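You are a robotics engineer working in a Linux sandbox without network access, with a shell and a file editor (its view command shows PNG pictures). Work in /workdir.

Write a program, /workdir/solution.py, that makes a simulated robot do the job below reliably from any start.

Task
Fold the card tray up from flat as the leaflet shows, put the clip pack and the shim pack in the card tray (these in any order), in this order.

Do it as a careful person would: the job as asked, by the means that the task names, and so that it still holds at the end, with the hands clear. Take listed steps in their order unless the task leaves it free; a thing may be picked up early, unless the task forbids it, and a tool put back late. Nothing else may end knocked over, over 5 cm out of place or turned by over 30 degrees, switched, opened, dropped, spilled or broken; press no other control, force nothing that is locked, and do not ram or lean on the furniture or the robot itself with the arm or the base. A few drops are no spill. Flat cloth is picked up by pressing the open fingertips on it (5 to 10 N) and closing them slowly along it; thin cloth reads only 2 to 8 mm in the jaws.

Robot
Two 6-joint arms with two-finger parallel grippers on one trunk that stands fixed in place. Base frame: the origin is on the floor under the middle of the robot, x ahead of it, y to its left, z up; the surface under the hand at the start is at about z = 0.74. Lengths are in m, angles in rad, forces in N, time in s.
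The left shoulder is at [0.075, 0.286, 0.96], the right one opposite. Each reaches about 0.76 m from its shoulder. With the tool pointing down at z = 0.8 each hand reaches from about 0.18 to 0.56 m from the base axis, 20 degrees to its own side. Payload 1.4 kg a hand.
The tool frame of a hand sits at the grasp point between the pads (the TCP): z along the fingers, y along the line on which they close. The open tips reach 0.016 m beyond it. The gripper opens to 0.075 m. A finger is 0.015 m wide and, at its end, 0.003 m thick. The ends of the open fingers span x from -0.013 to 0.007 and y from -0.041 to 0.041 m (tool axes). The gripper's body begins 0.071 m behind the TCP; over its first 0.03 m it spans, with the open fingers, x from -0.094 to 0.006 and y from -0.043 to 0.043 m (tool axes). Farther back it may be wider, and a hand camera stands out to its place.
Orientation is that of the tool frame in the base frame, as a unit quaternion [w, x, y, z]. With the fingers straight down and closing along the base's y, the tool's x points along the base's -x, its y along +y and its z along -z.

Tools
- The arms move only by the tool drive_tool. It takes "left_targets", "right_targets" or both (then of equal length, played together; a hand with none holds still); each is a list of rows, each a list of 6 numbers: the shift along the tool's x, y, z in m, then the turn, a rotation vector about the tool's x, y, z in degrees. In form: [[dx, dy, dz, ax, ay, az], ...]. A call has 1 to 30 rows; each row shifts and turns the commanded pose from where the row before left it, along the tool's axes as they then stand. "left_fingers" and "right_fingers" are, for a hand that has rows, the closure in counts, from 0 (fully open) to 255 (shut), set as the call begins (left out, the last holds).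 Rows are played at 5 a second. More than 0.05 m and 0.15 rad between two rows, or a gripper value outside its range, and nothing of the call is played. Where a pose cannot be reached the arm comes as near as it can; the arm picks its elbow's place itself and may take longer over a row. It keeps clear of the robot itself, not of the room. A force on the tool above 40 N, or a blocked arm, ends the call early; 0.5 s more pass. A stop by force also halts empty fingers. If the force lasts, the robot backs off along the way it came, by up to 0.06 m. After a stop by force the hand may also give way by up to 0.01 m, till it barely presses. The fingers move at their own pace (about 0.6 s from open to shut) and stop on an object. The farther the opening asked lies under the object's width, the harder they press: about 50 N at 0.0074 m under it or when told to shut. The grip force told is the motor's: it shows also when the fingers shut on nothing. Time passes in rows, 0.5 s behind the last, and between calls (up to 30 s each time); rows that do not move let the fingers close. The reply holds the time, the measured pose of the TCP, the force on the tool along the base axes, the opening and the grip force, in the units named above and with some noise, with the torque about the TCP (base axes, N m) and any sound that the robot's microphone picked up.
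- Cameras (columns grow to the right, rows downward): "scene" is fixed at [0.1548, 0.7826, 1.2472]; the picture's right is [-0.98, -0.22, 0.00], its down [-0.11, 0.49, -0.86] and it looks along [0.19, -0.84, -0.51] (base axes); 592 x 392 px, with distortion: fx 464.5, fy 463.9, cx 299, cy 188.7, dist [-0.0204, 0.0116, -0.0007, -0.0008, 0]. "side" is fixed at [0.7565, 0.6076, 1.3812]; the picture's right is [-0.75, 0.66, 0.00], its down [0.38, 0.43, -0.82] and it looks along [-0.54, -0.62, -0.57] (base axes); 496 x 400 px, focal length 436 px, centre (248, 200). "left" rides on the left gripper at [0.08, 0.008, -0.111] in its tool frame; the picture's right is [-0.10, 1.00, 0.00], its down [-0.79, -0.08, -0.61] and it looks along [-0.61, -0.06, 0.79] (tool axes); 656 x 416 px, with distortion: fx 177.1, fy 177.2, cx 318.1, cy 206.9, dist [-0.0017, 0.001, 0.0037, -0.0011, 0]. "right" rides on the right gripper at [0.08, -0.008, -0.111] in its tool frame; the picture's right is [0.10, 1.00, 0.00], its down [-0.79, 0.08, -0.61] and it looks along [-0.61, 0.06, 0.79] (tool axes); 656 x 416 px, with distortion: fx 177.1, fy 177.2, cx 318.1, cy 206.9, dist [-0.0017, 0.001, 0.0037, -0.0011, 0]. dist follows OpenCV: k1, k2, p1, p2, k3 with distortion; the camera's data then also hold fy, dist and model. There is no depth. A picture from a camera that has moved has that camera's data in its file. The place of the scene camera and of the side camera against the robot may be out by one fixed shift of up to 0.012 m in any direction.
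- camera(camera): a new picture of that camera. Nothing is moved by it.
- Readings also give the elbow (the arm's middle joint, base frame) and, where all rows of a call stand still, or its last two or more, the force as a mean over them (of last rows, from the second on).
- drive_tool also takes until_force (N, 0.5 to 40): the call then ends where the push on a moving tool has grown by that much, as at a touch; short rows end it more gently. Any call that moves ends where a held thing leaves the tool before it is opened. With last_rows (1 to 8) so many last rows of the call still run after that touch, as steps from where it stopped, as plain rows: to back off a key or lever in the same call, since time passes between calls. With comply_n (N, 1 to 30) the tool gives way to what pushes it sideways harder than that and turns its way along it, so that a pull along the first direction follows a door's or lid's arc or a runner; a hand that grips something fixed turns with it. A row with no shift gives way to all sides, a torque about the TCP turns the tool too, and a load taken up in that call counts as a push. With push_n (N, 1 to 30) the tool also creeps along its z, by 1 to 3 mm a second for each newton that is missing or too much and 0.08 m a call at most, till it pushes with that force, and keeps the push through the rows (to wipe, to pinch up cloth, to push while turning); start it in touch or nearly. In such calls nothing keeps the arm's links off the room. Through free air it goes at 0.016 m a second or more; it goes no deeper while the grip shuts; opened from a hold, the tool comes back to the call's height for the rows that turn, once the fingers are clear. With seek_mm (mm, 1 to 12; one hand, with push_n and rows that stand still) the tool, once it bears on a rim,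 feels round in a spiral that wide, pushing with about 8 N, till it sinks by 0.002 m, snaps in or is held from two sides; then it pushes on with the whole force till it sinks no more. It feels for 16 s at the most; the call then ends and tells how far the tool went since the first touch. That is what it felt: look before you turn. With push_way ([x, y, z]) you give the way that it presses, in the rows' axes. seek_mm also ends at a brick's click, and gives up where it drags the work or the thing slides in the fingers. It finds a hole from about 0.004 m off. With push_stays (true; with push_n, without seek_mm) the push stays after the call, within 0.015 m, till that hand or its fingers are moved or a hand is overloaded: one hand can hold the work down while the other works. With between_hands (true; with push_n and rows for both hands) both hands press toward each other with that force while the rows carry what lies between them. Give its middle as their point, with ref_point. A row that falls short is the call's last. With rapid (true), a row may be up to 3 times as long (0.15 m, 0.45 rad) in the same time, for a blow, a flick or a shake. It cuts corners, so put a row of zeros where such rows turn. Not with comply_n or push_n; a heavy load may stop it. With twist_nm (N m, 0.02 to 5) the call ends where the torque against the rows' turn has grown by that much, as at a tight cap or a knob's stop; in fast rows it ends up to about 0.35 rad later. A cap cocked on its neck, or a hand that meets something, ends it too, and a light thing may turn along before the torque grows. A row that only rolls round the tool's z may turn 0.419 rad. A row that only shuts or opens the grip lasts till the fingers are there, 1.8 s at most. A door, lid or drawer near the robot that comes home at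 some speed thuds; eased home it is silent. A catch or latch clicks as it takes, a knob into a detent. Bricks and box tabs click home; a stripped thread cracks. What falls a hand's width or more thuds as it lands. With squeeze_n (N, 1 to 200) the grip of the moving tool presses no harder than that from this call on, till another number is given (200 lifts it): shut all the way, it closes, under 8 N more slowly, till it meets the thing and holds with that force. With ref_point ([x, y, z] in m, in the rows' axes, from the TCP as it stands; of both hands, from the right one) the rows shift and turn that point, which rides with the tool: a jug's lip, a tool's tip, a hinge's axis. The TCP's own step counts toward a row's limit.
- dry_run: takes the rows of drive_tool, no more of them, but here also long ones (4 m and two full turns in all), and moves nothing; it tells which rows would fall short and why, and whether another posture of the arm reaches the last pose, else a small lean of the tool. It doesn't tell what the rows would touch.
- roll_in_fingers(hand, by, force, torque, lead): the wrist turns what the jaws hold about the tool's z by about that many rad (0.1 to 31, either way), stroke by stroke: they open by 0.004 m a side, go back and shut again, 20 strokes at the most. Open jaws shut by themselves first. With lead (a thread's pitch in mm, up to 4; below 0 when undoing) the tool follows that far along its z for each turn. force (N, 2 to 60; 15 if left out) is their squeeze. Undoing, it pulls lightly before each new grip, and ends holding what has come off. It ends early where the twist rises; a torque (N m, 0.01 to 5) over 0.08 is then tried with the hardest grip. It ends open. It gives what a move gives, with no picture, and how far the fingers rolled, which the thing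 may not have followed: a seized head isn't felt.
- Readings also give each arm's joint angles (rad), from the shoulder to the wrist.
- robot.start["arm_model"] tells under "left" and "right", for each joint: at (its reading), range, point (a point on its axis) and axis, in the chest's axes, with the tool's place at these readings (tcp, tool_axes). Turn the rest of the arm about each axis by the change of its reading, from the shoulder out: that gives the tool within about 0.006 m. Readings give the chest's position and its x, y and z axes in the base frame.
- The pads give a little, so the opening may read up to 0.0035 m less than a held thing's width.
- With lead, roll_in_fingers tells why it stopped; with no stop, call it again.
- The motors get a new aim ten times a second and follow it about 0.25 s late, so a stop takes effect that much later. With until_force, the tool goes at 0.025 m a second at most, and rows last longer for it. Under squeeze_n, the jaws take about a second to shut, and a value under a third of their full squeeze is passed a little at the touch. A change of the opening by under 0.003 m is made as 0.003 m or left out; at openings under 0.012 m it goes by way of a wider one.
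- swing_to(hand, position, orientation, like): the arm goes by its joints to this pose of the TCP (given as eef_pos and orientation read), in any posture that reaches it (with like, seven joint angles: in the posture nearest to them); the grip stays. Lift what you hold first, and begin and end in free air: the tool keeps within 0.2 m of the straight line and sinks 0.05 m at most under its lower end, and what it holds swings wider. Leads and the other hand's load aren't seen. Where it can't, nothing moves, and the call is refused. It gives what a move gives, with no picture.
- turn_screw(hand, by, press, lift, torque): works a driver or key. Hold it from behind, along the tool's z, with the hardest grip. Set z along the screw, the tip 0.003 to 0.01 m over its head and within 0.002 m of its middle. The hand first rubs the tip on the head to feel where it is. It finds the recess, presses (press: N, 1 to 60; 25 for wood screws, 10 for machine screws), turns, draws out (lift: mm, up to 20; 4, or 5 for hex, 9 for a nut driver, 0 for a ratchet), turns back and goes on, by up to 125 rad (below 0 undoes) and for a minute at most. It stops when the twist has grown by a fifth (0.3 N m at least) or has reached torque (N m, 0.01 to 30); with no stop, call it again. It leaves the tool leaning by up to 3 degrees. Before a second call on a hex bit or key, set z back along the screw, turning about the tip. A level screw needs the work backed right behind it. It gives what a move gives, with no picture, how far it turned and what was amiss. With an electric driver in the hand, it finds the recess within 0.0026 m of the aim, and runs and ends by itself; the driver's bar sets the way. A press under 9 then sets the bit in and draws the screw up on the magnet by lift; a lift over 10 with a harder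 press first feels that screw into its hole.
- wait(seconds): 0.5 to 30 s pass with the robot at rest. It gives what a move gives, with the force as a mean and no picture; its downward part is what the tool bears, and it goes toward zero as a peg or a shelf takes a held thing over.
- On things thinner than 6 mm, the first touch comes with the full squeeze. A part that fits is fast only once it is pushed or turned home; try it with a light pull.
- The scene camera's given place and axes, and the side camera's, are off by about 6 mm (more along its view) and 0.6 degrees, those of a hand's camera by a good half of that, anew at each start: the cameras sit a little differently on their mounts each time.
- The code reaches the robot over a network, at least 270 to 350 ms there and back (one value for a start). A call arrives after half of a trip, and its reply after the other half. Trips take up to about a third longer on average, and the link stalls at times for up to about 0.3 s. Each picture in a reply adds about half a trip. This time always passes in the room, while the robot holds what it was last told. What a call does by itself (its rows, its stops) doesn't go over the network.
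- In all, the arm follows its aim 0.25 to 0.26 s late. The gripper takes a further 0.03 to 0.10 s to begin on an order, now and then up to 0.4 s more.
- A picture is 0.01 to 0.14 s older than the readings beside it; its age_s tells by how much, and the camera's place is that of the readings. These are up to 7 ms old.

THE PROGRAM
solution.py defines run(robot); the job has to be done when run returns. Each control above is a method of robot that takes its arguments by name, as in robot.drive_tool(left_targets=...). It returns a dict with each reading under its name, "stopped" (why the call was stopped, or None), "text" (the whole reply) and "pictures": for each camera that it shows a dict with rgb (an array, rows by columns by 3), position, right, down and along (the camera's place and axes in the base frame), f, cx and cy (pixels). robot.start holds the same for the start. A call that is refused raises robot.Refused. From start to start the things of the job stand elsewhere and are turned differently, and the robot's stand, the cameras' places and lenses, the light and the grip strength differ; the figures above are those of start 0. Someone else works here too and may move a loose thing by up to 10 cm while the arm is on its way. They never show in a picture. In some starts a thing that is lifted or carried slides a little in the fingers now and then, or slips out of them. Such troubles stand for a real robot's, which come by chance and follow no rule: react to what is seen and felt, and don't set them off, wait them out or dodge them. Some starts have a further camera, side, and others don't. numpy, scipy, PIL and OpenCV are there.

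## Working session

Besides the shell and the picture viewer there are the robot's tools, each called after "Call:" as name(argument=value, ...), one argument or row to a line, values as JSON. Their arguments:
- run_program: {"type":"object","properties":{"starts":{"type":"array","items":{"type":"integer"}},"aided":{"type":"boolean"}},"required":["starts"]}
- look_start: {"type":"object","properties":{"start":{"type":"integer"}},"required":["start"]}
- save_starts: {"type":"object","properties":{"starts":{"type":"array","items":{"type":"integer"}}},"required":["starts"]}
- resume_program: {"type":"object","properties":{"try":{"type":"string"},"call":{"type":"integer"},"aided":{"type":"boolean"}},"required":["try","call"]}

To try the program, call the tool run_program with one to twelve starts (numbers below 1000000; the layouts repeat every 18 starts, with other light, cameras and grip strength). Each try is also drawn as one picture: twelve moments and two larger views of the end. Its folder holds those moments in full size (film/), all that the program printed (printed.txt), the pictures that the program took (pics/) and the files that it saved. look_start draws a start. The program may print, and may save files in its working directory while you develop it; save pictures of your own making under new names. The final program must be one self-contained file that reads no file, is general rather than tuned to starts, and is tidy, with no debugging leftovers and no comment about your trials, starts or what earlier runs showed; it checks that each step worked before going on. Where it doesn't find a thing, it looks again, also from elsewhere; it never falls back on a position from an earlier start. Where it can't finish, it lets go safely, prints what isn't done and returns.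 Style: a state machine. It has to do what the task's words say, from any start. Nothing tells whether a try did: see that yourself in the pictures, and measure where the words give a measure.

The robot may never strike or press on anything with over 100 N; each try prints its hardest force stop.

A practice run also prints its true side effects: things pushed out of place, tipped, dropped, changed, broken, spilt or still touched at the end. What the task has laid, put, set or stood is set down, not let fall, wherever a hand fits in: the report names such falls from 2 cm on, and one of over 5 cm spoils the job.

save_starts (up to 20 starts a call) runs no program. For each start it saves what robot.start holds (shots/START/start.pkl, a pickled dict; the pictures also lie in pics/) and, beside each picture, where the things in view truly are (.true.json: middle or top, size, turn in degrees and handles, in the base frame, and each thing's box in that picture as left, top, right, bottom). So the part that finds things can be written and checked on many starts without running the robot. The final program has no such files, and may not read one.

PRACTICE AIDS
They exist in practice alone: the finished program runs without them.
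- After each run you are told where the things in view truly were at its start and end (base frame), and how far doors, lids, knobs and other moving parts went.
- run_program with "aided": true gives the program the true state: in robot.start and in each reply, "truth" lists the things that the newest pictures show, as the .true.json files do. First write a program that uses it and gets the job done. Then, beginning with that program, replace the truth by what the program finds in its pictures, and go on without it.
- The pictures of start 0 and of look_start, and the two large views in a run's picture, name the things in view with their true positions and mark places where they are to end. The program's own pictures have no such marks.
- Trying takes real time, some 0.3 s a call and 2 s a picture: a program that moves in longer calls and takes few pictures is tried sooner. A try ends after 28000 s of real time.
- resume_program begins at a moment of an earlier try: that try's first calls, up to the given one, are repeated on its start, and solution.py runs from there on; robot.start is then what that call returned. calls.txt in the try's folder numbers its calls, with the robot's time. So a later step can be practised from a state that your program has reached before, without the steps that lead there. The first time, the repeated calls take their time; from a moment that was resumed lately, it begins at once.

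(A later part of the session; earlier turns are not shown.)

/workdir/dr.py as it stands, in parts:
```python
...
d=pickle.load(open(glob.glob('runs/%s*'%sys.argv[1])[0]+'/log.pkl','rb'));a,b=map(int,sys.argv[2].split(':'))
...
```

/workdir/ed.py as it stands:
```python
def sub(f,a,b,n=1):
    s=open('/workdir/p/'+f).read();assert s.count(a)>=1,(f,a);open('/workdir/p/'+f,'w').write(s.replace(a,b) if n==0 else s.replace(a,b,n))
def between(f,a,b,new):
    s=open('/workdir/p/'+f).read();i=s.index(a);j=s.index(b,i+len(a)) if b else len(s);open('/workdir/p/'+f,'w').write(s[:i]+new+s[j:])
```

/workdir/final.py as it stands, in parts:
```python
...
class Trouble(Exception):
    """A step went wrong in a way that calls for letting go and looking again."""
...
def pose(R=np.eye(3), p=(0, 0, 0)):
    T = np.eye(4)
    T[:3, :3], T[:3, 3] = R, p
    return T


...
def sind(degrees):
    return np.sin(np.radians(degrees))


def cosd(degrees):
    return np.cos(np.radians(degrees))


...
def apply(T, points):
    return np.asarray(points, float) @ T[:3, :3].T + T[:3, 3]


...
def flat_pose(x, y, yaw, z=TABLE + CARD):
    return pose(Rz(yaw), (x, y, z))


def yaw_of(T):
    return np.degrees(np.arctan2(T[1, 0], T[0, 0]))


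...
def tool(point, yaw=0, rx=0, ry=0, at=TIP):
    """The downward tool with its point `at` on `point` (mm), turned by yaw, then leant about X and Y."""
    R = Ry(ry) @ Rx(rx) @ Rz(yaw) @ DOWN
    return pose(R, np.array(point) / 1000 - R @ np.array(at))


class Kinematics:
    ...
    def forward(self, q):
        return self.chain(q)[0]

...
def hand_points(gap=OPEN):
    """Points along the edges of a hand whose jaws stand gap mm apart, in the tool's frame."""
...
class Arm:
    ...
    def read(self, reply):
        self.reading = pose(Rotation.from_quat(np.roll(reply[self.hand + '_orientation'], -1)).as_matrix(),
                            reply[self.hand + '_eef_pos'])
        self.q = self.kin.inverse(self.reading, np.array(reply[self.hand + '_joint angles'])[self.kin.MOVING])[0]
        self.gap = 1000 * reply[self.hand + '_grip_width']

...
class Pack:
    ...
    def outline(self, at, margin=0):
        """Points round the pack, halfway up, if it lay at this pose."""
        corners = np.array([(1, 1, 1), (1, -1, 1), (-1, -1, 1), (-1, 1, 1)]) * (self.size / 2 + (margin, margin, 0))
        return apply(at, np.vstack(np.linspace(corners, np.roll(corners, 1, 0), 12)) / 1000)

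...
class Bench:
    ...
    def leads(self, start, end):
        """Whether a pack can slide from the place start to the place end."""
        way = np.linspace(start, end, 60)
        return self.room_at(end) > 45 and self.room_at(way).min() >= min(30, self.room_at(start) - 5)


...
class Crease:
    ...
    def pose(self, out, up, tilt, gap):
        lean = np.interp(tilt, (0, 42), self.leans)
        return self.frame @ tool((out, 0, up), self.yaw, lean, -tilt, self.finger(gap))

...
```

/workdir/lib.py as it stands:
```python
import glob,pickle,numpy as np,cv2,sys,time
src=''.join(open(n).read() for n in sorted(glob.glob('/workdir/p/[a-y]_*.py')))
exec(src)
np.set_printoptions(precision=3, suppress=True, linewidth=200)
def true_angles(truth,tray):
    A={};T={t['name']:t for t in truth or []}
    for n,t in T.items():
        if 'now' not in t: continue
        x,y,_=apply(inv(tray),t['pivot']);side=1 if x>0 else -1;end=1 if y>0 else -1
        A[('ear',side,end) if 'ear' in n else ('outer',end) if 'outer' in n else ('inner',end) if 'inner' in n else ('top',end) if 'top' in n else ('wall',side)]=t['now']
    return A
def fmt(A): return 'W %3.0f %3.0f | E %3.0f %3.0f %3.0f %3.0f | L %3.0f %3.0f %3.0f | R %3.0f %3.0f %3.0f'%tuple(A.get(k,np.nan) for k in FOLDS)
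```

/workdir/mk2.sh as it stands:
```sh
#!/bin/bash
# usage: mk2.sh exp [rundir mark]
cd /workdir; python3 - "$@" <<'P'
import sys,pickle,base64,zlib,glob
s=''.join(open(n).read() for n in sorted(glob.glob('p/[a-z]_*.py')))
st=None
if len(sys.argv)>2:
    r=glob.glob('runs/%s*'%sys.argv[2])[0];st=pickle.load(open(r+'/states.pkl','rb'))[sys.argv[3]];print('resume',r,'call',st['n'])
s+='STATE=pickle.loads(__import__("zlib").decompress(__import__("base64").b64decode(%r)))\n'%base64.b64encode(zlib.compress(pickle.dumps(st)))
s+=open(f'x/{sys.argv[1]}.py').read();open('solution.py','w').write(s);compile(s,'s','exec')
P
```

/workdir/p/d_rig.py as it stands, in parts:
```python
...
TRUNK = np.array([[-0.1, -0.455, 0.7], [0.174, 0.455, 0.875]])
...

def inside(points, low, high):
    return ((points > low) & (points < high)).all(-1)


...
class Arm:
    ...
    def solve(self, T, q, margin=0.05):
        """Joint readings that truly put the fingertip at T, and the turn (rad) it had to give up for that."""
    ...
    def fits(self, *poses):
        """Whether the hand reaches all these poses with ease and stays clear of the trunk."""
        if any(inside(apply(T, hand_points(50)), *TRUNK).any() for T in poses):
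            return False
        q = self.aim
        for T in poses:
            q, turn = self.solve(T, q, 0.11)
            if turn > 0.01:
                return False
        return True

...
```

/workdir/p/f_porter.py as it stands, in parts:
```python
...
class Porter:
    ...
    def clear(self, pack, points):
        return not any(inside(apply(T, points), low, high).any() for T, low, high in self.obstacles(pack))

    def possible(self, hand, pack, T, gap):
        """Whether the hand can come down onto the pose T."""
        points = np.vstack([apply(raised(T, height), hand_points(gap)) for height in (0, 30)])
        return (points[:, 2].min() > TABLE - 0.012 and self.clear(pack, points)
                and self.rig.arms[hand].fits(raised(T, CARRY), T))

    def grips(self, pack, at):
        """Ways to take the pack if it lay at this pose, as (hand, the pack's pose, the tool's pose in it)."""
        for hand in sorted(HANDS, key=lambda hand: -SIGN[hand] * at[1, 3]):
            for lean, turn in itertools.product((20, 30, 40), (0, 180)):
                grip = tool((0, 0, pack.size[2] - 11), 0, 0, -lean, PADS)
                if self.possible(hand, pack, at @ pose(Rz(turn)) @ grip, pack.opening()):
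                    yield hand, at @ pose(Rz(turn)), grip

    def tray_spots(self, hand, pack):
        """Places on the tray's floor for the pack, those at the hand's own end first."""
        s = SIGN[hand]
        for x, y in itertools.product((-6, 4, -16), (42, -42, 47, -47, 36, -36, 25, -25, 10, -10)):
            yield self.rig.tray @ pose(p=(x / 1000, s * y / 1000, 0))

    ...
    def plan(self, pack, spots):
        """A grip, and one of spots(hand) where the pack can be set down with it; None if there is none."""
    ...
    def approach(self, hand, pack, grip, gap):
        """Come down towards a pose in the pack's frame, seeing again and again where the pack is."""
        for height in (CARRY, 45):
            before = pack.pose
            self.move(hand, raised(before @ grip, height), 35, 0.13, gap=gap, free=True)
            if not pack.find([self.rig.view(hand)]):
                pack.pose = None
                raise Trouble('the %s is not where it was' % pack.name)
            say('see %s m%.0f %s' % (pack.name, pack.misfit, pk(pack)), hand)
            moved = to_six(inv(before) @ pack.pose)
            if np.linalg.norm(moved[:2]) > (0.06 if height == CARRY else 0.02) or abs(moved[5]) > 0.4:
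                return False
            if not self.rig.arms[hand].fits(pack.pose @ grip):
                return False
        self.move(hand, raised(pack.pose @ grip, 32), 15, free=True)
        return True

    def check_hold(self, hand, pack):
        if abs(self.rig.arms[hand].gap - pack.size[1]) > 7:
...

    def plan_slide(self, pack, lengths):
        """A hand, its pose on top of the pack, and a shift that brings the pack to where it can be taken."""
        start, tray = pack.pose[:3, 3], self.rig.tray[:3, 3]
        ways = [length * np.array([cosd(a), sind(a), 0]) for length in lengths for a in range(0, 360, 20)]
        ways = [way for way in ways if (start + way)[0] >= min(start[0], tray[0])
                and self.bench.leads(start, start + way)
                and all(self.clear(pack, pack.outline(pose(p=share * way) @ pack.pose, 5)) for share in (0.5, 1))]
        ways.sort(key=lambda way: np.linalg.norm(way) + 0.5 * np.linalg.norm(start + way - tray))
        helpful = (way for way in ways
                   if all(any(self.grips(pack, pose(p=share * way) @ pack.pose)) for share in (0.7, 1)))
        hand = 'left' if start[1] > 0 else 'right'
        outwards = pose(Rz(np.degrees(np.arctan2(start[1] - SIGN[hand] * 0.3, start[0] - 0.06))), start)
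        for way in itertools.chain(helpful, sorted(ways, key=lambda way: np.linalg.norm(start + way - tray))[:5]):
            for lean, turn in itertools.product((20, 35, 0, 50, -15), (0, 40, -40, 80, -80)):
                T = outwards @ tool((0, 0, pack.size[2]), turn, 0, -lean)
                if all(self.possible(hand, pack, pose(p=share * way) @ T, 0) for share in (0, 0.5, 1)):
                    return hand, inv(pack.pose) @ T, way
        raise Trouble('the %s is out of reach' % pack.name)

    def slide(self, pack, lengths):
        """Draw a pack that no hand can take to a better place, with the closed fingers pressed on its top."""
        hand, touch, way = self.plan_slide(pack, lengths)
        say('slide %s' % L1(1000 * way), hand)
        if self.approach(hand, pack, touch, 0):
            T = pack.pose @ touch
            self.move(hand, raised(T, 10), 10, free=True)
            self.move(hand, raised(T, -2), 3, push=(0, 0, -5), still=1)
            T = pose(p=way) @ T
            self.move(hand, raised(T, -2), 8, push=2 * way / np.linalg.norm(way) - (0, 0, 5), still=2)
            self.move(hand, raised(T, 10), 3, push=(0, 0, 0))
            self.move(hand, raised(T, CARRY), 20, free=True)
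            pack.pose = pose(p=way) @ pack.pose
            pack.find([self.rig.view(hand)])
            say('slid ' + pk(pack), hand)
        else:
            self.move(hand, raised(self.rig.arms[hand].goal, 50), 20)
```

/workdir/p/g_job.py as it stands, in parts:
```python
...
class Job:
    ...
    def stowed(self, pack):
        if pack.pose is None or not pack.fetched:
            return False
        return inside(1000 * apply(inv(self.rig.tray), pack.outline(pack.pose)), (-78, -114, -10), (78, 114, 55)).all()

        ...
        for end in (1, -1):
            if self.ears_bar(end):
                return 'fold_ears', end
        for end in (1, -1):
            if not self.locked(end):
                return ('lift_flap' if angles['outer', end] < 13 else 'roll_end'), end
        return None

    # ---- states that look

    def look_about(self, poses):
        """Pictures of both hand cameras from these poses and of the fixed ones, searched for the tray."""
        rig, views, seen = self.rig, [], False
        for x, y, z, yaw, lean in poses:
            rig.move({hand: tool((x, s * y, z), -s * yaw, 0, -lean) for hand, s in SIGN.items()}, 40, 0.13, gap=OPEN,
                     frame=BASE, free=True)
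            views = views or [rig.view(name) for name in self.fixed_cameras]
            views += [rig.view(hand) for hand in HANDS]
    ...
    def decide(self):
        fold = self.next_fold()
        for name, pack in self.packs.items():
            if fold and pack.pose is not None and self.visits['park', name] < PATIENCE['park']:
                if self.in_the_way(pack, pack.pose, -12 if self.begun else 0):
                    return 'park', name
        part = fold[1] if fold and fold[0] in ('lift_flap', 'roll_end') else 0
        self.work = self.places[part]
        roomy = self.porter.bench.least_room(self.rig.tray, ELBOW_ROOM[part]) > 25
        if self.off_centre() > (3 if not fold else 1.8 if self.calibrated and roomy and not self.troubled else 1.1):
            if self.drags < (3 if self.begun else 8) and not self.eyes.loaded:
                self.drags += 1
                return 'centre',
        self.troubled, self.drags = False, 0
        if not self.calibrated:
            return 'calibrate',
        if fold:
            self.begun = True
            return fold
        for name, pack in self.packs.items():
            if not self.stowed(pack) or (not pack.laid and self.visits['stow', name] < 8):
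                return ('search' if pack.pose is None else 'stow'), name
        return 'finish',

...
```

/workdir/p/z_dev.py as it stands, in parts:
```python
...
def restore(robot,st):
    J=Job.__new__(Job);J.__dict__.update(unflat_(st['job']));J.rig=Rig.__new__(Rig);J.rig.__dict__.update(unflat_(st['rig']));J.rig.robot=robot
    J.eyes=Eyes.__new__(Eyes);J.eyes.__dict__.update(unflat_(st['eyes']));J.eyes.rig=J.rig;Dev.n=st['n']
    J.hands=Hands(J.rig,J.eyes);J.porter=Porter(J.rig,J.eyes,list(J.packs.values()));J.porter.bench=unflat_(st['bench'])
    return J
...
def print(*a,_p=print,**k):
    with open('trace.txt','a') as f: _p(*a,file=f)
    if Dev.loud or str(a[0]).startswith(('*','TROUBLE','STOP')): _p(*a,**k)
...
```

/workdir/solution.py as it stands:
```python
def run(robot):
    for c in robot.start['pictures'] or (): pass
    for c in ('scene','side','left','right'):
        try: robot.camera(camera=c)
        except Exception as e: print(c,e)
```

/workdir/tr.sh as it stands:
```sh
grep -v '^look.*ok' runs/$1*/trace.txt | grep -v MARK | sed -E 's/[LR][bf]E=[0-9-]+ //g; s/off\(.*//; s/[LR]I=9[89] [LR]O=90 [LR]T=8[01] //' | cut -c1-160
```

View /workdir/v/a.png

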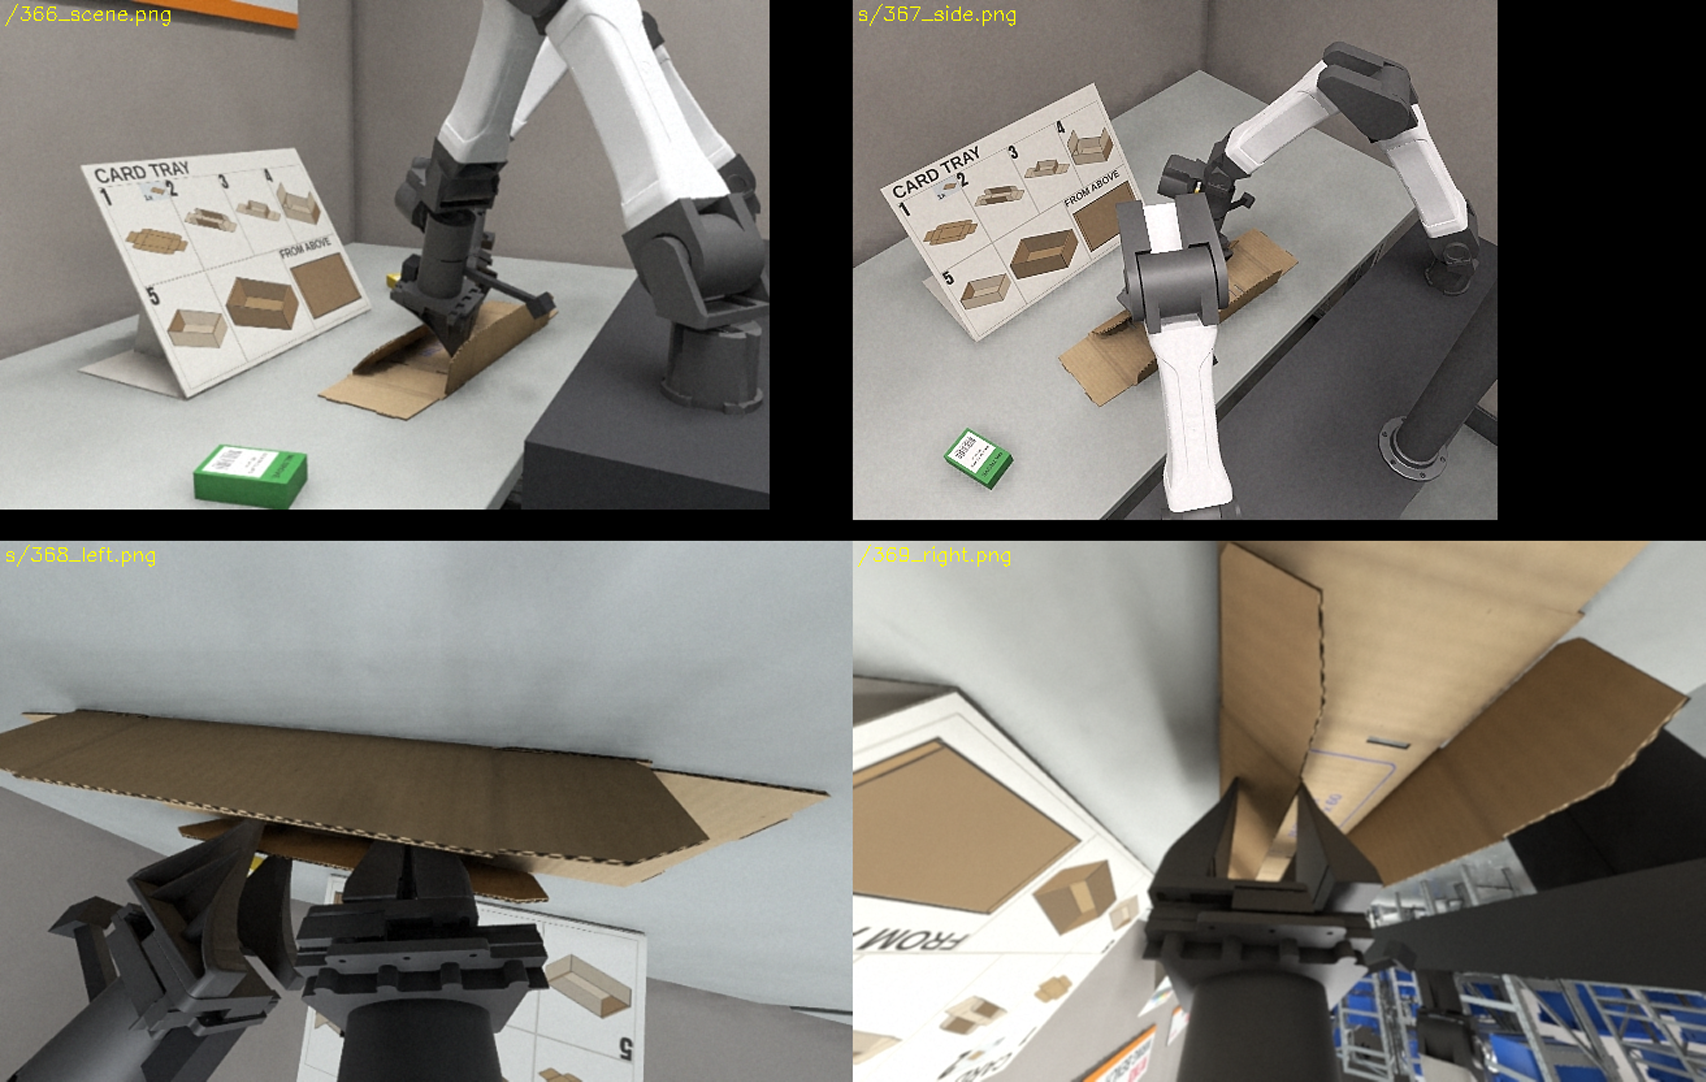

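```bash
cd /workdir; cat > off.py <<'E'
import glob,pickle
exec(''.join(open(n).read() for n in sorted(glob.glob('/workdir/p/[a-z]_*.py'))))
Dev.V=0;Dev.loud=True
def load(run,mark):
    st=pickle.load(open(glob.glob('runs/%s*'%run)[0]+'/states.pkl','rb'))
    if mark not in st: mark=[k for k in st if k.startswith(mark)][0]
    Dev.J=J=restore(None,st[mark]);return J
def log(run): return pickle.load(open(glob.glob('runs/%s*'%run)[0]+'/log.pkl','rb'))['log']
import builtins;print=builtins.print
E
python3 - <<'E'
from off import *
J=load('087_start1013','recover635');a=J.rig.arms['left']
print(a.reading,a.now(),a.q,a.errors)
P=apply(a.reading,hand_points(0));d=np.maximum(P-TRUNK[1],TRUNK[0]-P).max(1);print(d.min(),P[d.argmin()])
P=apply(a.reading,hand_points(50));d=np.maximum(P-TRUNK[1],TRUNK[0]-P).max(1);print(d.min(),P[d.argmin()])
print([e['r']['text'] for e in log('087_start1013') if e['n']==635][0][-900:])
E
grep -n "TRUNK" p/*.py; cat dr.py | head -30
```

```text
[[-0.1832 -0.9826  0.0296  0.1784]
 [-0.9786  0.1852  0.0894  0.4496]
 [-0.0934 -0.0126 -0.9956  0.7842]
 [ 0.      0.      0.      1.    ]] [[-0.1159 -0.9932 -0.0132  0.1659]
 [-0.9933  0.1158  0.0014  0.428 ]
 [ 0.0002  0.0133 -0.9999  0.7812]
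 [ 0.      0.      0.      1.    ]] [-0.971   0.1085  2.5851  0.3573  1.5968  0.413 ] [-0.0365 -0.0248  0.0153  0.0969 -0.0059  0.0273  0.0002  0.001   0.0029  0.0022 -0.0017 -0.0062  0.0082 -0.0013 -0.0013  0.0007 -0.0091  0.0014  0.0018  0.0027  0.01   -0.0027 -0.0022 -0.0007
 -0.0006 -0.0024 -0.0014]
-0.013734037556339507 [0.1557 0.4413 0.841 ]
-0.012808160858659046 [0.1508 0.4422 0.841 ]
84, 0.4496, 0.7842]
left_orientation: [0.04, -0.638, 0.769, 0.025]
left_ft_force: [-3.2, 6.0, 3.4]
left_moment: [-0.45, -0.04, -0.21]
left_grip_width: 0.0
left_gripper_force: 45.2
left_joint angles: [-0.97, 0.106, 0.0, 2.587, 0.356, 1.597, 0.414]
left_elbow: [0.087, 0.3399, 1.222]
left hand out of reach, approached as far as the arm can: row 16 (row 16: the arm would meet the robot's body; short by 0.005 m and 0.0 rad)
right_eef_pos: [0.3072, -0.3076, 0.92]
right_orientation: [-0.028, -0.157, 0.987, 0.006]
right_ft_force: [2.5, -0.4, 1.1]
right_moment: [0.06, -0.06, 0.03]
right_grip_width: 0.075
right_gripper_force: 0.1
right_joint angles: [0.017, 0.148, 0.0, 1.918, 1.133, 1.566, -0.298]
right_elbow: [0.1189, -0.299, 1.2211]
left joints allow a turn about the tool's z of: [1.745, 0.0]
chest position: [-0.0001, -0.0001, 0.96]
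chest axes: [[1.0, 0.0, 0.0], [0.0, 1.0, 0.0], [0.0, 0.0, 1.0]]
p/d_rig.py:15:TRUNK = np.array([[-0.1, -0.455, 0.7], [0.174, 0.455, 0.875]])
p/d_rig.py:113:        if any(inside(apply(T, hand_points(50)), *TRUNK).any() for T in poses):
from lib import *
d=pickle.load(open(glob.glob('runs/%s*'%sys.argv[1])[0]+'/log.pkl','rb'));a,b=map(int,sys.argv[2].split(':'))
for e in d['log']:
    if a<=e['n']<=b and e['kind']!='inspect':
        tr=e.get('truth') or e.get('r',{}).get('truth');t=[t for t in tr or [] if t['name']=='card tray']
        s='' if not t else 'tray(%.0f %.0f %.0f)'%(*np.array(t[0]['centre'][:2])*1000,wrap(t[0]['yaw']+90))
        if e['kind']=='cam': print(e['n'],'cam',s);continue
        r=e['r'];print(e['n'],*['%s p(%.1f %.1f %.1f) F(%.0f %.0f %.0f)'%(h[0],*np.array(r[h+'_eef_pos'])*1000,*r[h+'_ft_force']) for h in HANDS],s)
```

```bash
cd /workdir; python3 - <<'E'
from ed import *
between('d_rig.py',"""        if any(inside(apply(T, hand_points(50)), *TRUNK).any() for T in poses):""","""        return True

    def learn_lag""","""        q = self.aim
        for T in poses:
            q, turn = self.solve(T, q, 0.11)
            if turn > 0.01 or inside(apply(self.kin.forward(q), BULK), *TRUNK).any():
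                return False
""")
sub('d_rig.py',"""def inside(points, low, high):""","""BULK = hand_points(50)


def inside(points, low, high):""")
between('f_porter.py',"""    def plan_slide(""","""    def slide(""",'''    def slide_ways(self, pack, lengths):
        """Free shifts of the pack: those after which it can be taken, then some that at least lead to the tray."""
        start, tray = pack.pose[:3, 3], self.rig.tray[:3, 3]
        ways = [length * np.array([cosd(a), sind(a), 0]) for length in lengths for a in range(0, 360, 20)]
        ways = [way for way in ways if (start + way)[0] >= min(start[0], tray[0])
                and self.bench.leads(start, start + way)
                and all(self.clear(pack, pack.outline(pose(p=share * way) @ pack.pose, 5)) for share in (0.5, 1))]
        ways.sort(key=lambda way: np.linalg.norm(way) + 0.5 * np.linalg.norm(start + way - tray))
        for way in ways:
            if all(any(self.grips(pack, pose(p=share * way) @ pack.pose)) for share in (0.7, 1)):
                yield way
        yield from sorted(ways, key=lambda way: np.linalg.norm(start + way - tray))[:12]

    def plan_slide(self, pack, lengths):
        """A hand, its pose on top of the pack, and a shift that the hand can follow all the way."""
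        start = pack.pose[:3, 3]
        hand = 'left' if start[1] > 0 else 'right'
        outwards = Rz(np.degrees(np.arctan2(start[1] - SIGN[hand] * 0.3, start[0] - 0.06)))
        for along in (0, 0.025, -0.025):
            spot = pose(outwards, apply(pack.pose, (along, 0, 0)))
            touches = [spot @ tool((0, 0, pack.size[2]), turn, 0, -lean)
                       for lean, turn in itertools.product((20, 35, 0, 50, -15), (0, 40, -40, 80, -80))]
            touches = [T for T in touches if self.possible(hand, pack, T, 0)]
            for way in self.slide_ways(pack, lengths) if touches else ():
                for T in touches:
                    if all(self.possible(hand, pack, pose(p=share * way) @ T, 0) for share in np.linspace(1, 0.1, 10)):
                        return hand, inv(pack.pose) @ T, way
        raise Trouble('the %s is out of reach' % pack.name)

''')
sub('g_job.py',"""        for name, pack in self.packs.items():
            if not self.stowed(pack) or (not pack.laid and self.visits['stow', name] < 8):
                return ('search' if pack.pose is None else 'stow'), name
        return 'finish',
""","""        pack = self.next_pack()
        if pack:
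            return ('search' if pack.pose is None else 'stow'), pack.name
        return 'finish',
""")
sub('g_job.py',"""    # ---- states that look
""",'''    def next_pack(self):
        """A pack that has yet to be set down in the tray; one that gives trouble lets the other go first."""
        waiting = [pack for name, pack in self.packs.items()
                   if not self.stowed(pack) or (not pack.laid and self.visits['stow', name] < 8)]
        return min(waiting, key=lambda pack: (self.visits['stow', pack.name] + self.visits['search', pack.name]) // 4,
                   default=None)

    # ---- states that look
''')
E
cat > ts.py <<'E'
from off import *
for run,mark in (('087_start1013','stow626'),('087_start1013','stow651'),('078_start23','stow11'),('079_start41','stow7')):
    J=load(run,mark);p=J.packs['clip pack'];P=J.porter;print(run,mark,L1([*p.pose[:3,3]*1000,yaw_of(p.pose)]))
    for k in range(5):
        t=time.time();pl=P.plan(p,lambda h:P.tray_spots(h,p))
        if pl: print(' grip',pl[0],'%.1fs'%(time.time()-t));break
        try: h,T,way=P.plan_slide(p,(.08,.13,.18))
        except Trouble as e: print(' ',e,'%.1fs'%(time.time()-t));break
        W=p.pose@T;a=J.rig.arms[h];dm=9
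        for s in np.linspace(0,1,30):
            q=a.solve(pose(p=s*way)@W,a.aim)[0];X=apply(a.kin.forward(q),hand_points(0));dm=min(dm,np.maximum(X-TRUNK[1],TRUNK[0]-X).max(1).min())
        p.pose=pose(p=way*.9)@p.pose
        print(' slide',L1(way*1000),'touch',L1(1000*apply(T,TIP)),'z',W[:3,2],'x',W[:3,0],'->',L1(p.pose[:2,3]*1000),'clear %.0f'%(dm*1000),'%.1fs'%(time.time()-t))
E
python3 ts.py
```

```text
087_start1013 stow626 (85 518 740 112)
 slide (138 -116 0) touch (0 -0 26) z [-0.0291 -0.2572 -0.9659] x [-0.7219 -0.663   0.1983] -> (209 414) clear -1 2.6s
 slide (40 -69 0) touch (0 0 26) z [ 0.  0. -1.] x [-0.7358  0.6772  0.    ] -> (245 351) clear -1 0.7s
 grip left 0.0s
087_start1013 stow651 (79 506 740 113)
 slide (122 -44 0) touch (-0 0 26) z [-0.0238 -0.2577 -0.9659] x [-0.0887 -0.9618  0.2588] -> (189 466) clear 7 2.2s
 slide (40 -69 0) touch (-0 0 26) z [-0.159  -0.2043 -0.9659] x [-0.5932 -0.7623  0.2588] -> (225 403) clear 6 1.0s
 grip left 0.0s
078_start23 stow11 (83 515 740 113)Traceback (most recent call last):
  File "/workdir/ts.py", line 5, in <module>
    t=time.time();pl=P.plan(p,lambda h:P.tray_spots(h,p))
                     ~~~~~~^^^^^^^^^^^^^^^^^^^^^^^^^^^^^^
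  File "<string>", line 1428, in plan
  File "<string>", line 1407, in grips
  File "<string>", line 909, in opening
AttributeError: 'Pack' object has no attribute 'boxed_in'
```

```bash
cd /workdir; python3 - <<'E'
from ed import *
sub('d_rig.py',"TRUNK = np.array([[-0.1, -0.455, 0.7], [0.174, 0.455, 0.875]])","TRUNK = np.array([[-0.1, -0.462, 0.7], [0.181, 0.462, 0.875]])")
s=open('ts.py').read()
s=s.replace("p=J.packs['clip pack'];","p=J.packs['clip pack'];[o.__dict__.setdefault(k,False) for o in J.packs.values() for k in('boxed_in','laid')];p.pose=flat_pose(.165,.435,112,.74) if mark=='stow655' else p.pose;").replace("('087_start1013','stow651'),","('087_start1013','stow651'),('087_start1013','stow655'),")
open('ts.py','w').write(s)
E
python3 ts.py
```

```text
087_start1013 stow626 (85 518 740 112)
 slide (138 -116 0) touch (25 -0 26) z [-0.0291 -0.2572 -0.9659] x [-0.7219 -0.663   0.1983] -> (209 414) clear -1 3.5s
 slide (40 -69 0) touch (0 0 26) z [ 0.  0. -1.] x [-0.7358  0.6772  0.    ] -> (245 351) clear -1 0.9s
 grip left 0.0s
087_start1013 stow651 (79 506 740 113)
 slide (122 -44 0) touch (-0 0 26) z [-0.0238 -0.2577 -0.9659] x [-0.0887 -0.9618  0.2588] -> (189 466) clear 5 2.6s
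 slide (61 -51 0) touch (-0 0 26) z [-0.159  -0.2043 -0.9659] x [-0.5932 -0.7623  0.2588] -> (244 419) clear 5 1.5s
 grip left 0.0s
087_start1013 stow655 (165 435 740 112)
 slide (80 0 0) touch (0 -0 26) z [-0.1589 -0.2043 -0.9659] x [-0.593  -0.7625  0.2588] -> (237 435) clear -8 1.3s
 grip left 0.0s
078_start23 stow11 (83 515 740 113)
 slide (122 -44 0) touch (-0 0 26) z [-0.0277 -0.2573 -0.9659] x [-0.1035 -0.9604  0.2588] -> (193 475) clear 7 2.7s
 slide (40 -69 0) touch (-0 0 26) z [-0.1568 -0.2059 -0.9659] x [-0.5853 -0.7684  0.2588] -> (229 412) clear 6 1.2s
 grip left 0.0s
079_start41 stow7 (98 507 740 111)
 slide (138 -116 0) touch (25 -0 26) z [-0.0464 -0.2546 -0.9659] x [-0.1733 -0.9502  0.2588] -> (222 403) clear 3 4.2s
 grip left 0.0s
```

```bash
cd /workdir; python3 - <<'E'
from ed import *
sub('d_rig.py',"BULK = hand_points(50)","BULK = np.vstack([hand_points(gap) for gap in (0, 25, 50)])")
E
python3 ts.py; ./mk2.sh all 087_start1013 stow626
```

```text
087_start1013 stow626 (85 518 740 112)
 slide (138 -116 0) touch (25 -0 26) z [-0.0291 -0.2572 -0.9659] x [-0.7219 -0.663   0.1983] -> (209 414) clear -1 3.6s
 slide (40 -69 0) touch (0 0 26) z [ 0.  0. -1.] x [-0.7358  0.6772  0.    ] -> (245 351) clear -1 0.9s
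 grip left 0.0s
087_start1013 stow651 (79 506 740 113)
 slide (122 -44 0) touch (-0 0 26) z [-0.0238 -0.2577 -0.9659] x [-0.0887 -0.9618  0.2588] -> (189 466) clear 5 2.7s
 slide (61 -51 0) touch (-0 0 26) z [-0.159  -0.2043 -0.9659] x [-0.5932 -0.7623  0.2588] -> (244 419) clear 5 1.3s
 grip left 0.0s
087_start1013 stow655 (165 435 740 112)
 slide (75 -27 0) touch (25 -0 26) z [-0.1589 -0.2043 -0.9659] x [-0.593  -0.7625  0.2588] -> (233 410) clear 3 1.2s
 grip left 0.0s
078_start23 stow11 (83 515 740 113)
 slide (122 -44 0) touch (-0 0 26) z [-0.0277 -0.2573 -0.9659] x [-0.1035 -0.9604  0.2588] -> (193 475) clear 7 2.3s
 slide (40 -69 0) touch (-0 0 26) z [-0.1568 -0.2059 -0.9659] x [-0.5853 -0.7684  0.2588] -> (229 412) clear 6 1.0s
 grip left 0.0s
079_start41 stow7 (98 507 740 111)
 slide (138 -116 0) touch (25 -0 26) z [-0.0464 -0.2546 -0.9659] x [-0.1733 -0.9502  0.2588] -> (222 403) clear 3 3.6s
 grip left 0.0s
resume runs/087_start1013 call 626
```

Call:
resume_program(
  try="runs/087_start1013",
  call=626,
  aided=true,
)

```text
start 1013: the program ran to its end; ended at 1657 s after 115 calls; force stops 0; side effects: none; picture: runs/089_start1013/film.png
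truly, at the start (base frame, m): card tray middle [0.267, 0.202, 0.741], turned -54.0 degrees; clip pack middle [0.105, 0.507, 0.753], turned -159.0 degrees; card tray inside top [0.27, 0.204, 0.743], turned -54.0 degrees; shim pack middle [0.394, -0.097, 0.751], turned -63.0 degrees; card tray right front ear middle [0.267, 0.036, 0.741], turned to 0.0 degrees (shut 90.0, open 0.0); card tray right outer wall middle [0.348, 0.088, 0.741], turned to 0.0 degrees (shut 90.0, open 0.0); card tray right wall top middle [0.369, 0.06, 0.741], turned to 0.0 degrees (shut 90.0, open 0.0); card tray right inner wall middle [0.389, 0.032, 0.741], turned to 0.0 degrees (shut 90.0, open 0.0); card tray front wall middle [0.187, 0.144, 0.741], turned to 0.0 degrees (shut 90.0, open 0.0); card tray right back ear middle [0.424, 0.149, 0.741], turned to 0.0 degrees (shut 90.0, open 0.0); card tray back wall middle [0.346, 0.259, 0.741], turned to 0.0 degrees (shut 90.0, open 0.0); card tray left inner wall middle [0.144, 0.372, 0.741], turned to 0.0 degrees (shut 90.0, open 0.0); card tray left front ear middle [0.109, 0.255, 0.741], turned to 0.0 degrees (shut 90.0, open 0.0); card tray left wall top middle [0.164, 0.344, 0.741], turned to 0.0 degrees (shut 90.0, open 0.0); card tray left outer wall middle [0.185, 0.315, 0.741], turned to 0.0 degrees (shut 90.0, open 0.0); card tray left back ear middle [0.266, 0.368, 0.741], turned to 0.0 degrees (shut 90.0, open 0.0)
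truly, at the end (base frame, m): card tray middle [0.409, 0.062, 0.741], turned -86.0 degrees; clip pack middle [0.401, 0.105, 0.756], turned 94.0 degrees; card tray inside top [0.413, 0.062, 0.743], turned -86.0 degrees; shim pack middle [0.401, 0.018, 0.754], turned -87.0 degrees; card tray left wall top middle [0.402, 0.167, 0.805], turned to 81.2 degrees (shut 90.0, open 0.0); card tray left front ear middle [0.366, 0.164, 0.771], turned to 89.6 degrees (shut 90.0, open 0.0); card tray left outer wall middle [0.402, 0.17, 0.773], turned to 89.6 degrees (shut 90.0, open 0.0); card tray left inner wall middle [0.403, 0.163, 0.774], turned to 98.1 degrees (shut 90.0, open 0.0); card tray left back ear middle [0.439, 0.169, 0.772], turned to 89.6 degrees (shut 90.0, open 0.0); leaflet middle [0.468, 0.488, 0.873], turned -39.0 degrees; card tray front wall middle [0.343, 0.058, 0.773], turned to 90.8 degrees (shut 90.0, open 0.0); card tray back wall middle [0.476, 0.066, 0.773], turned to 89.2 degrees (shut 90.0, open 0.0); card tray right wall top middle [0.415, -0.043, 0.805], turned to 80.2 degrees (shut 90.0, open 0.0); card tray right front ear middle [0.379, -0.045, 0.771], turned to 89.6 degrees (shut 90.0, open 0.0); card tray right outer wall middle [0.416, -0.047, 0.773], turned to 89.6 degrees (shut 90.0, open 0.0); card tray right inner wall middle [0.415, -0.04, 0.775], turned to 99.1 degrees (shut 90.0, open 0.0)
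truly, parts that move: card tray right front ear turns from 90 (shut) to 0 (open) degrees: 0 at the start, -17.3 to 138.6 on the way, 89.6 at the end; card tray right outer wall turns from 90 (shut) to 0 (open) degrees: 0 at the start, -0.5 to 90.4 on the way, 89.6 at the end; card tray right wall top turns from 90 (shut) to 0 (open) degrees: 0 at the start, -0.1 to 99.7 on the way, 80.2 at the end; card tray right inner wall turns from 90 (shut) to 0 (open) degrees: 0 at the start, -0.1 to 110.2 on the way, 99.1 at the end; card tray front wall turns from 90 (shut) to 0 (open) degrees: 0 at the start, 0 to 142.7 on the way, 90.8 at the end; card tray right back ear turns from 90 (shut) to 0 (open) degrees: 0 at the start, -14.8 to 139.5 on the way, 89.6 at the end; card tray back wall turns from 90 (shut) to 0 (open) degrees: 0 at the start, 0 to 142 on the way, 89.2 at the end; card tray left inner wall turns from 90 (shut) to 0 (open) degrees: 0 at the start, -0.2 to 107 on the way, 98.1 at the end
TROUBLE stow: the shim pack is not in the jaws
* The tray is folded and both packs are in it.
```

```bash
cd /workdir; bash tr.sh 089_start1013 | sed -E 's/\| .*tray/| tray/' | cut -c1-170 | head -70
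```

```text
slide (138 -116 0) 627 l p(-66 236 157) e(-3 -0 0) F(3 -1 -1) w74.3 | tray(409 62 4) 
see clip pack m7 (79 502 738 112) T(105 507 740 -69 0) 629 l p(-275 492 113) e(-0 -6 -2) F(-1 -5 0) w0.0 | tray(409 62 4) 
see clip pack m11 (78 504 739 112) T(105 507 740 -69 0) 631 l p(-280 480 63) e(1 -3 -3) F(0 -0 2) w0.0 | tray(409 62 4) 
slid (205 381 739 111) T(230 382 740 -72 0) 638 l p(-151 356 117) e(4 -0 3) F(0 0 -2) w0.0 | tray(409 62 4) 
slide (40 -69 0) 639 l p(-63 235 161) e(1 -1 4) F(-5 1 -1) w0.0 | tray(409 62 4) 
see clip pack m10 (204 383 738 111) T(230 382 740 -72 0) 641 l p(-159 325 114) e(1 -1 1) F(1 0 3) w0.0 | tray(409 62 4) 
see clip pack m11 (205 384 739 111) T(230 382 740 -72 0) 643 l p(-161 328 68) e(-1 -1 2) F(0 -1 1) w0.0 | tray(409 62 4) 
slid (236 315 737 110) T(260 312 740 -72 0) 650 l p(-125 256 112) e(2 -1 -2) F(-0 -0 -3) w0.0 | tray(409 62 4) 
see clip pack m13 (236 316 739 110) T(260 312 740 -72 0) 653 l p(-135 257 95) e(1 -4 1) F(4 0 -1) w74.8 | tray(409 62 4) 
see clip pack m15 (236 318 739 110) T(260 312 740 -72 0) 655 l p(-138 261 48) e(-2 -1 -1) F(-2 0 2) w74.8 | tray(409 62 4) 
grip (236 318 739 110) T(260 312 740 -72 0) 659 l p(-135 263 5) e(0 -1 1) F(1 -2 3) w51.2 | tray(409 62 4) 
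carried (236 318 739 110) T(399 106 831 4 1) 662 l p(-3 47 99) e(0 5 -0) F(-4 4 -1) w51.2 | tray(409 62 4) 
low (236 318 739 110) T(399 106 755 4 1) 665 l p(-3 44 24) e(1 2 3) F(0 0 1) w51.2 | tray(409 62 4) 
down (236 318 739 110) T(400 105 750 4 1) 666 l p(-2 43 19) e(1 1 4) F(-0 1 1) w51.2 | tray(409 62 4) 
down (236 318 739 110) T(401 105 744 4 1) 667 l p(-1 43 13) e(2 1 3) F(-0 0 0) w51.2 | tray(409 62 4) 
down (236 318 739 110) T(400 105 743 4 1) 668 l p(-2 42 12) e(2 0 8) F(1 1 5) w51.2 | tray(409 62 4) 
open (236 318 739 110) T(401 105 743 4 0) 669 l p(-1 42 11) e(3 -0 7) F(0 1 2) w65.2 | tray(409 62 4) 
M 680 W 94 90 E 91 89 91 91 L 99 68 83 R 92 74 99 <- T W 91 89 E 90 90 90 90 L 90 81 98 R 90 80 99 tray(409 62 4) 
see shim pack m8 (566 -269 735 2) T(564 -288 740 0 0) 683 r p(140 -361 87) e(-1 1 -0) F(-8 -0 -0) w75.0 | tray(409 62 4) 
see shim pack m6 (566 -269 735 2) T(564 -288 740 0 0) 685 r p(135 -357 37) e(-3 -2 -4) F(1 -1 1) w75.0 | tray(409 62 4) 
grip (566 -269 735 2) T(564 -286 740 0 0) 689 r p(139 -355 -3) e(0 0 2) F(-2 -0 4) w54.5 | tray(409 62 4) 
TROUBLE stow: the shim pack is not in the jaws
M 709 W 94 90 E 91 92 91 91 L 99 70 83 R 98 80 98 <- T W 91 89 E 90 90 90 90 L 90 81 98 R 90 80 99 tray(409 62 4) 
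see shim pack m9 (566 -269 735 1) T(565 -287 740 -1 0) 712 r p(136 -361 89) e(-5 1 1) F(-8 0 -0) w75.0 | tray(409 62 4) 
see shim pack m6 (566 -269 736 1) T(565 -287 740 -1 0) 714 r p(133 -352 32) e(-6 3 -8) F(-0 -0 1) w75.0 | tray(409 62 4) 
grip (566 -269 736 1) T(565 -284 740 -1 0) 718 r p(142 -353 -3) e(2 1 1) F(-1 0 4) w54.5 | tray(409 62 4) 
carried (566 -269 736 1) T(397 15 826 4 2) 721 r p(-6 -46 85) e(-3 -4 -11) F(-7 -4 -3) w54.5 | tray(409 62 4) 
low (566 -269 736 1) T(401 17 761 3 1) 724 r p(-3 -42 19) e(1 -0 2) F(-0 1 -1) w54.5 | tray(409 62 4) 
down (566 -269 736 1) T(402 19 758 3 0) 725 r p(-1 -41 16) e(2 1 4) F(1 1 -0) w54.5 | tray(409 62 4) 
down (566 -269 736 1) T(401 18 751 3 0) 726 r p(-2 -41 9) e(1 1 3) F(-0 -1 -1) w54.5 | tray(409 62 4) 
down (566 -269 736 1) T(402 18 745 3 0) 727 r p(-2 -41 3) e(1 1 3) F(0 0 0) w54.5 | tray(409 62 4) 
down (566 -269 736 1) T(401 18 743 3 0) 728 r p(-2 -41 1) e(1 1 7) F(-0 0 3) w54.5 | tray(409 62 4) 
open (566 -269 736 1) T(401 18 743 3 0) 729 r p(1 -39 1) e(4 3 7) F(2 2 2) w68.5 | tray(409 62 4) 
M 740 W 91 92 E 91 96 105 91 L 91 79 98 R 93 78 98 <- T W 91 89 E 90 90 90 90 L 90 81 98 R 90 80 99 tray(409 62 4) 
* The tray is folded and both packs are in it.
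cpu 17
```

```bash
cd /workdir; python3 - <<'E'
from off import *
for e in log('089_start1013'):
    if e['kind'] not in('cam','inspect') and 688<=e['n']<=694:
        r=e['r'];t=[t for t in r.get('truth') or [] if t['name']=='shim pack']
        print(e['n'],e['kind'],e['a'],r['t'],r['right_eef_pos'],r['right_grip_width'],r['right_gripper_force'],r['stopped'],[(x['centre'],x['foot_top_z']) for x in t],[l for l in r['text'].split('\n') if 'heard' in l])
E
```

```text
688 drive_tool {} 1542.0 [0.563, -0.2863, 0.7546] 0.075 0.0 None [([0.564, -0.288, 0.751], [0.74, 0.762])] []
689 drive_tool {'squeeze_n': 14, 'right_fingers': 255} 1545.8 [0.5633, -0.2858, 0.7533] 0.0545 13.6 None [([0.564, -0.286, 0.751], [0.74, 0.762])] []
690 drive_tool {} 1548.0 [0.5575, -0.2861, 0.7581] 0.0545 13.3 None [([0.557, -0.287, 0.754], [0.742, 0.767])] []
691 drive_tool {} 1551.0 [0.5671, -0.286, 0.8544] 0.0357 0.0 stopped in row 5 (right hand): the held thing left the tool; the commanded pose is now the measured one [([0.565, -0.287, 0.751], [0.74, 0.762])] []
692 drive_tool {} 1552.0 [0.567, -0.2856, 0.8547] 0.0181 0.0 None [([0.565, -0.287, 0.751], [0.74, 0.762])] []
693 drive_tool {} 1553.1 [0.567, -0.2856, 0.8549] 0.0 0.0 None [([0.565, -0.287, 0.751], [0.74, 0.762])] []
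694 drive_tool {'left_fingers': 0, 'squeeze_n': 200} 1554.8 [0.567, -0.2856, 0.855] 0.0 0.1 None [([0.565, -0.287, 0.751], [0.74, 0.762])] []
```

```bash
cd /workdir; python3 build.py; python3 -c "import solution"
```

```text
1856 lines
```

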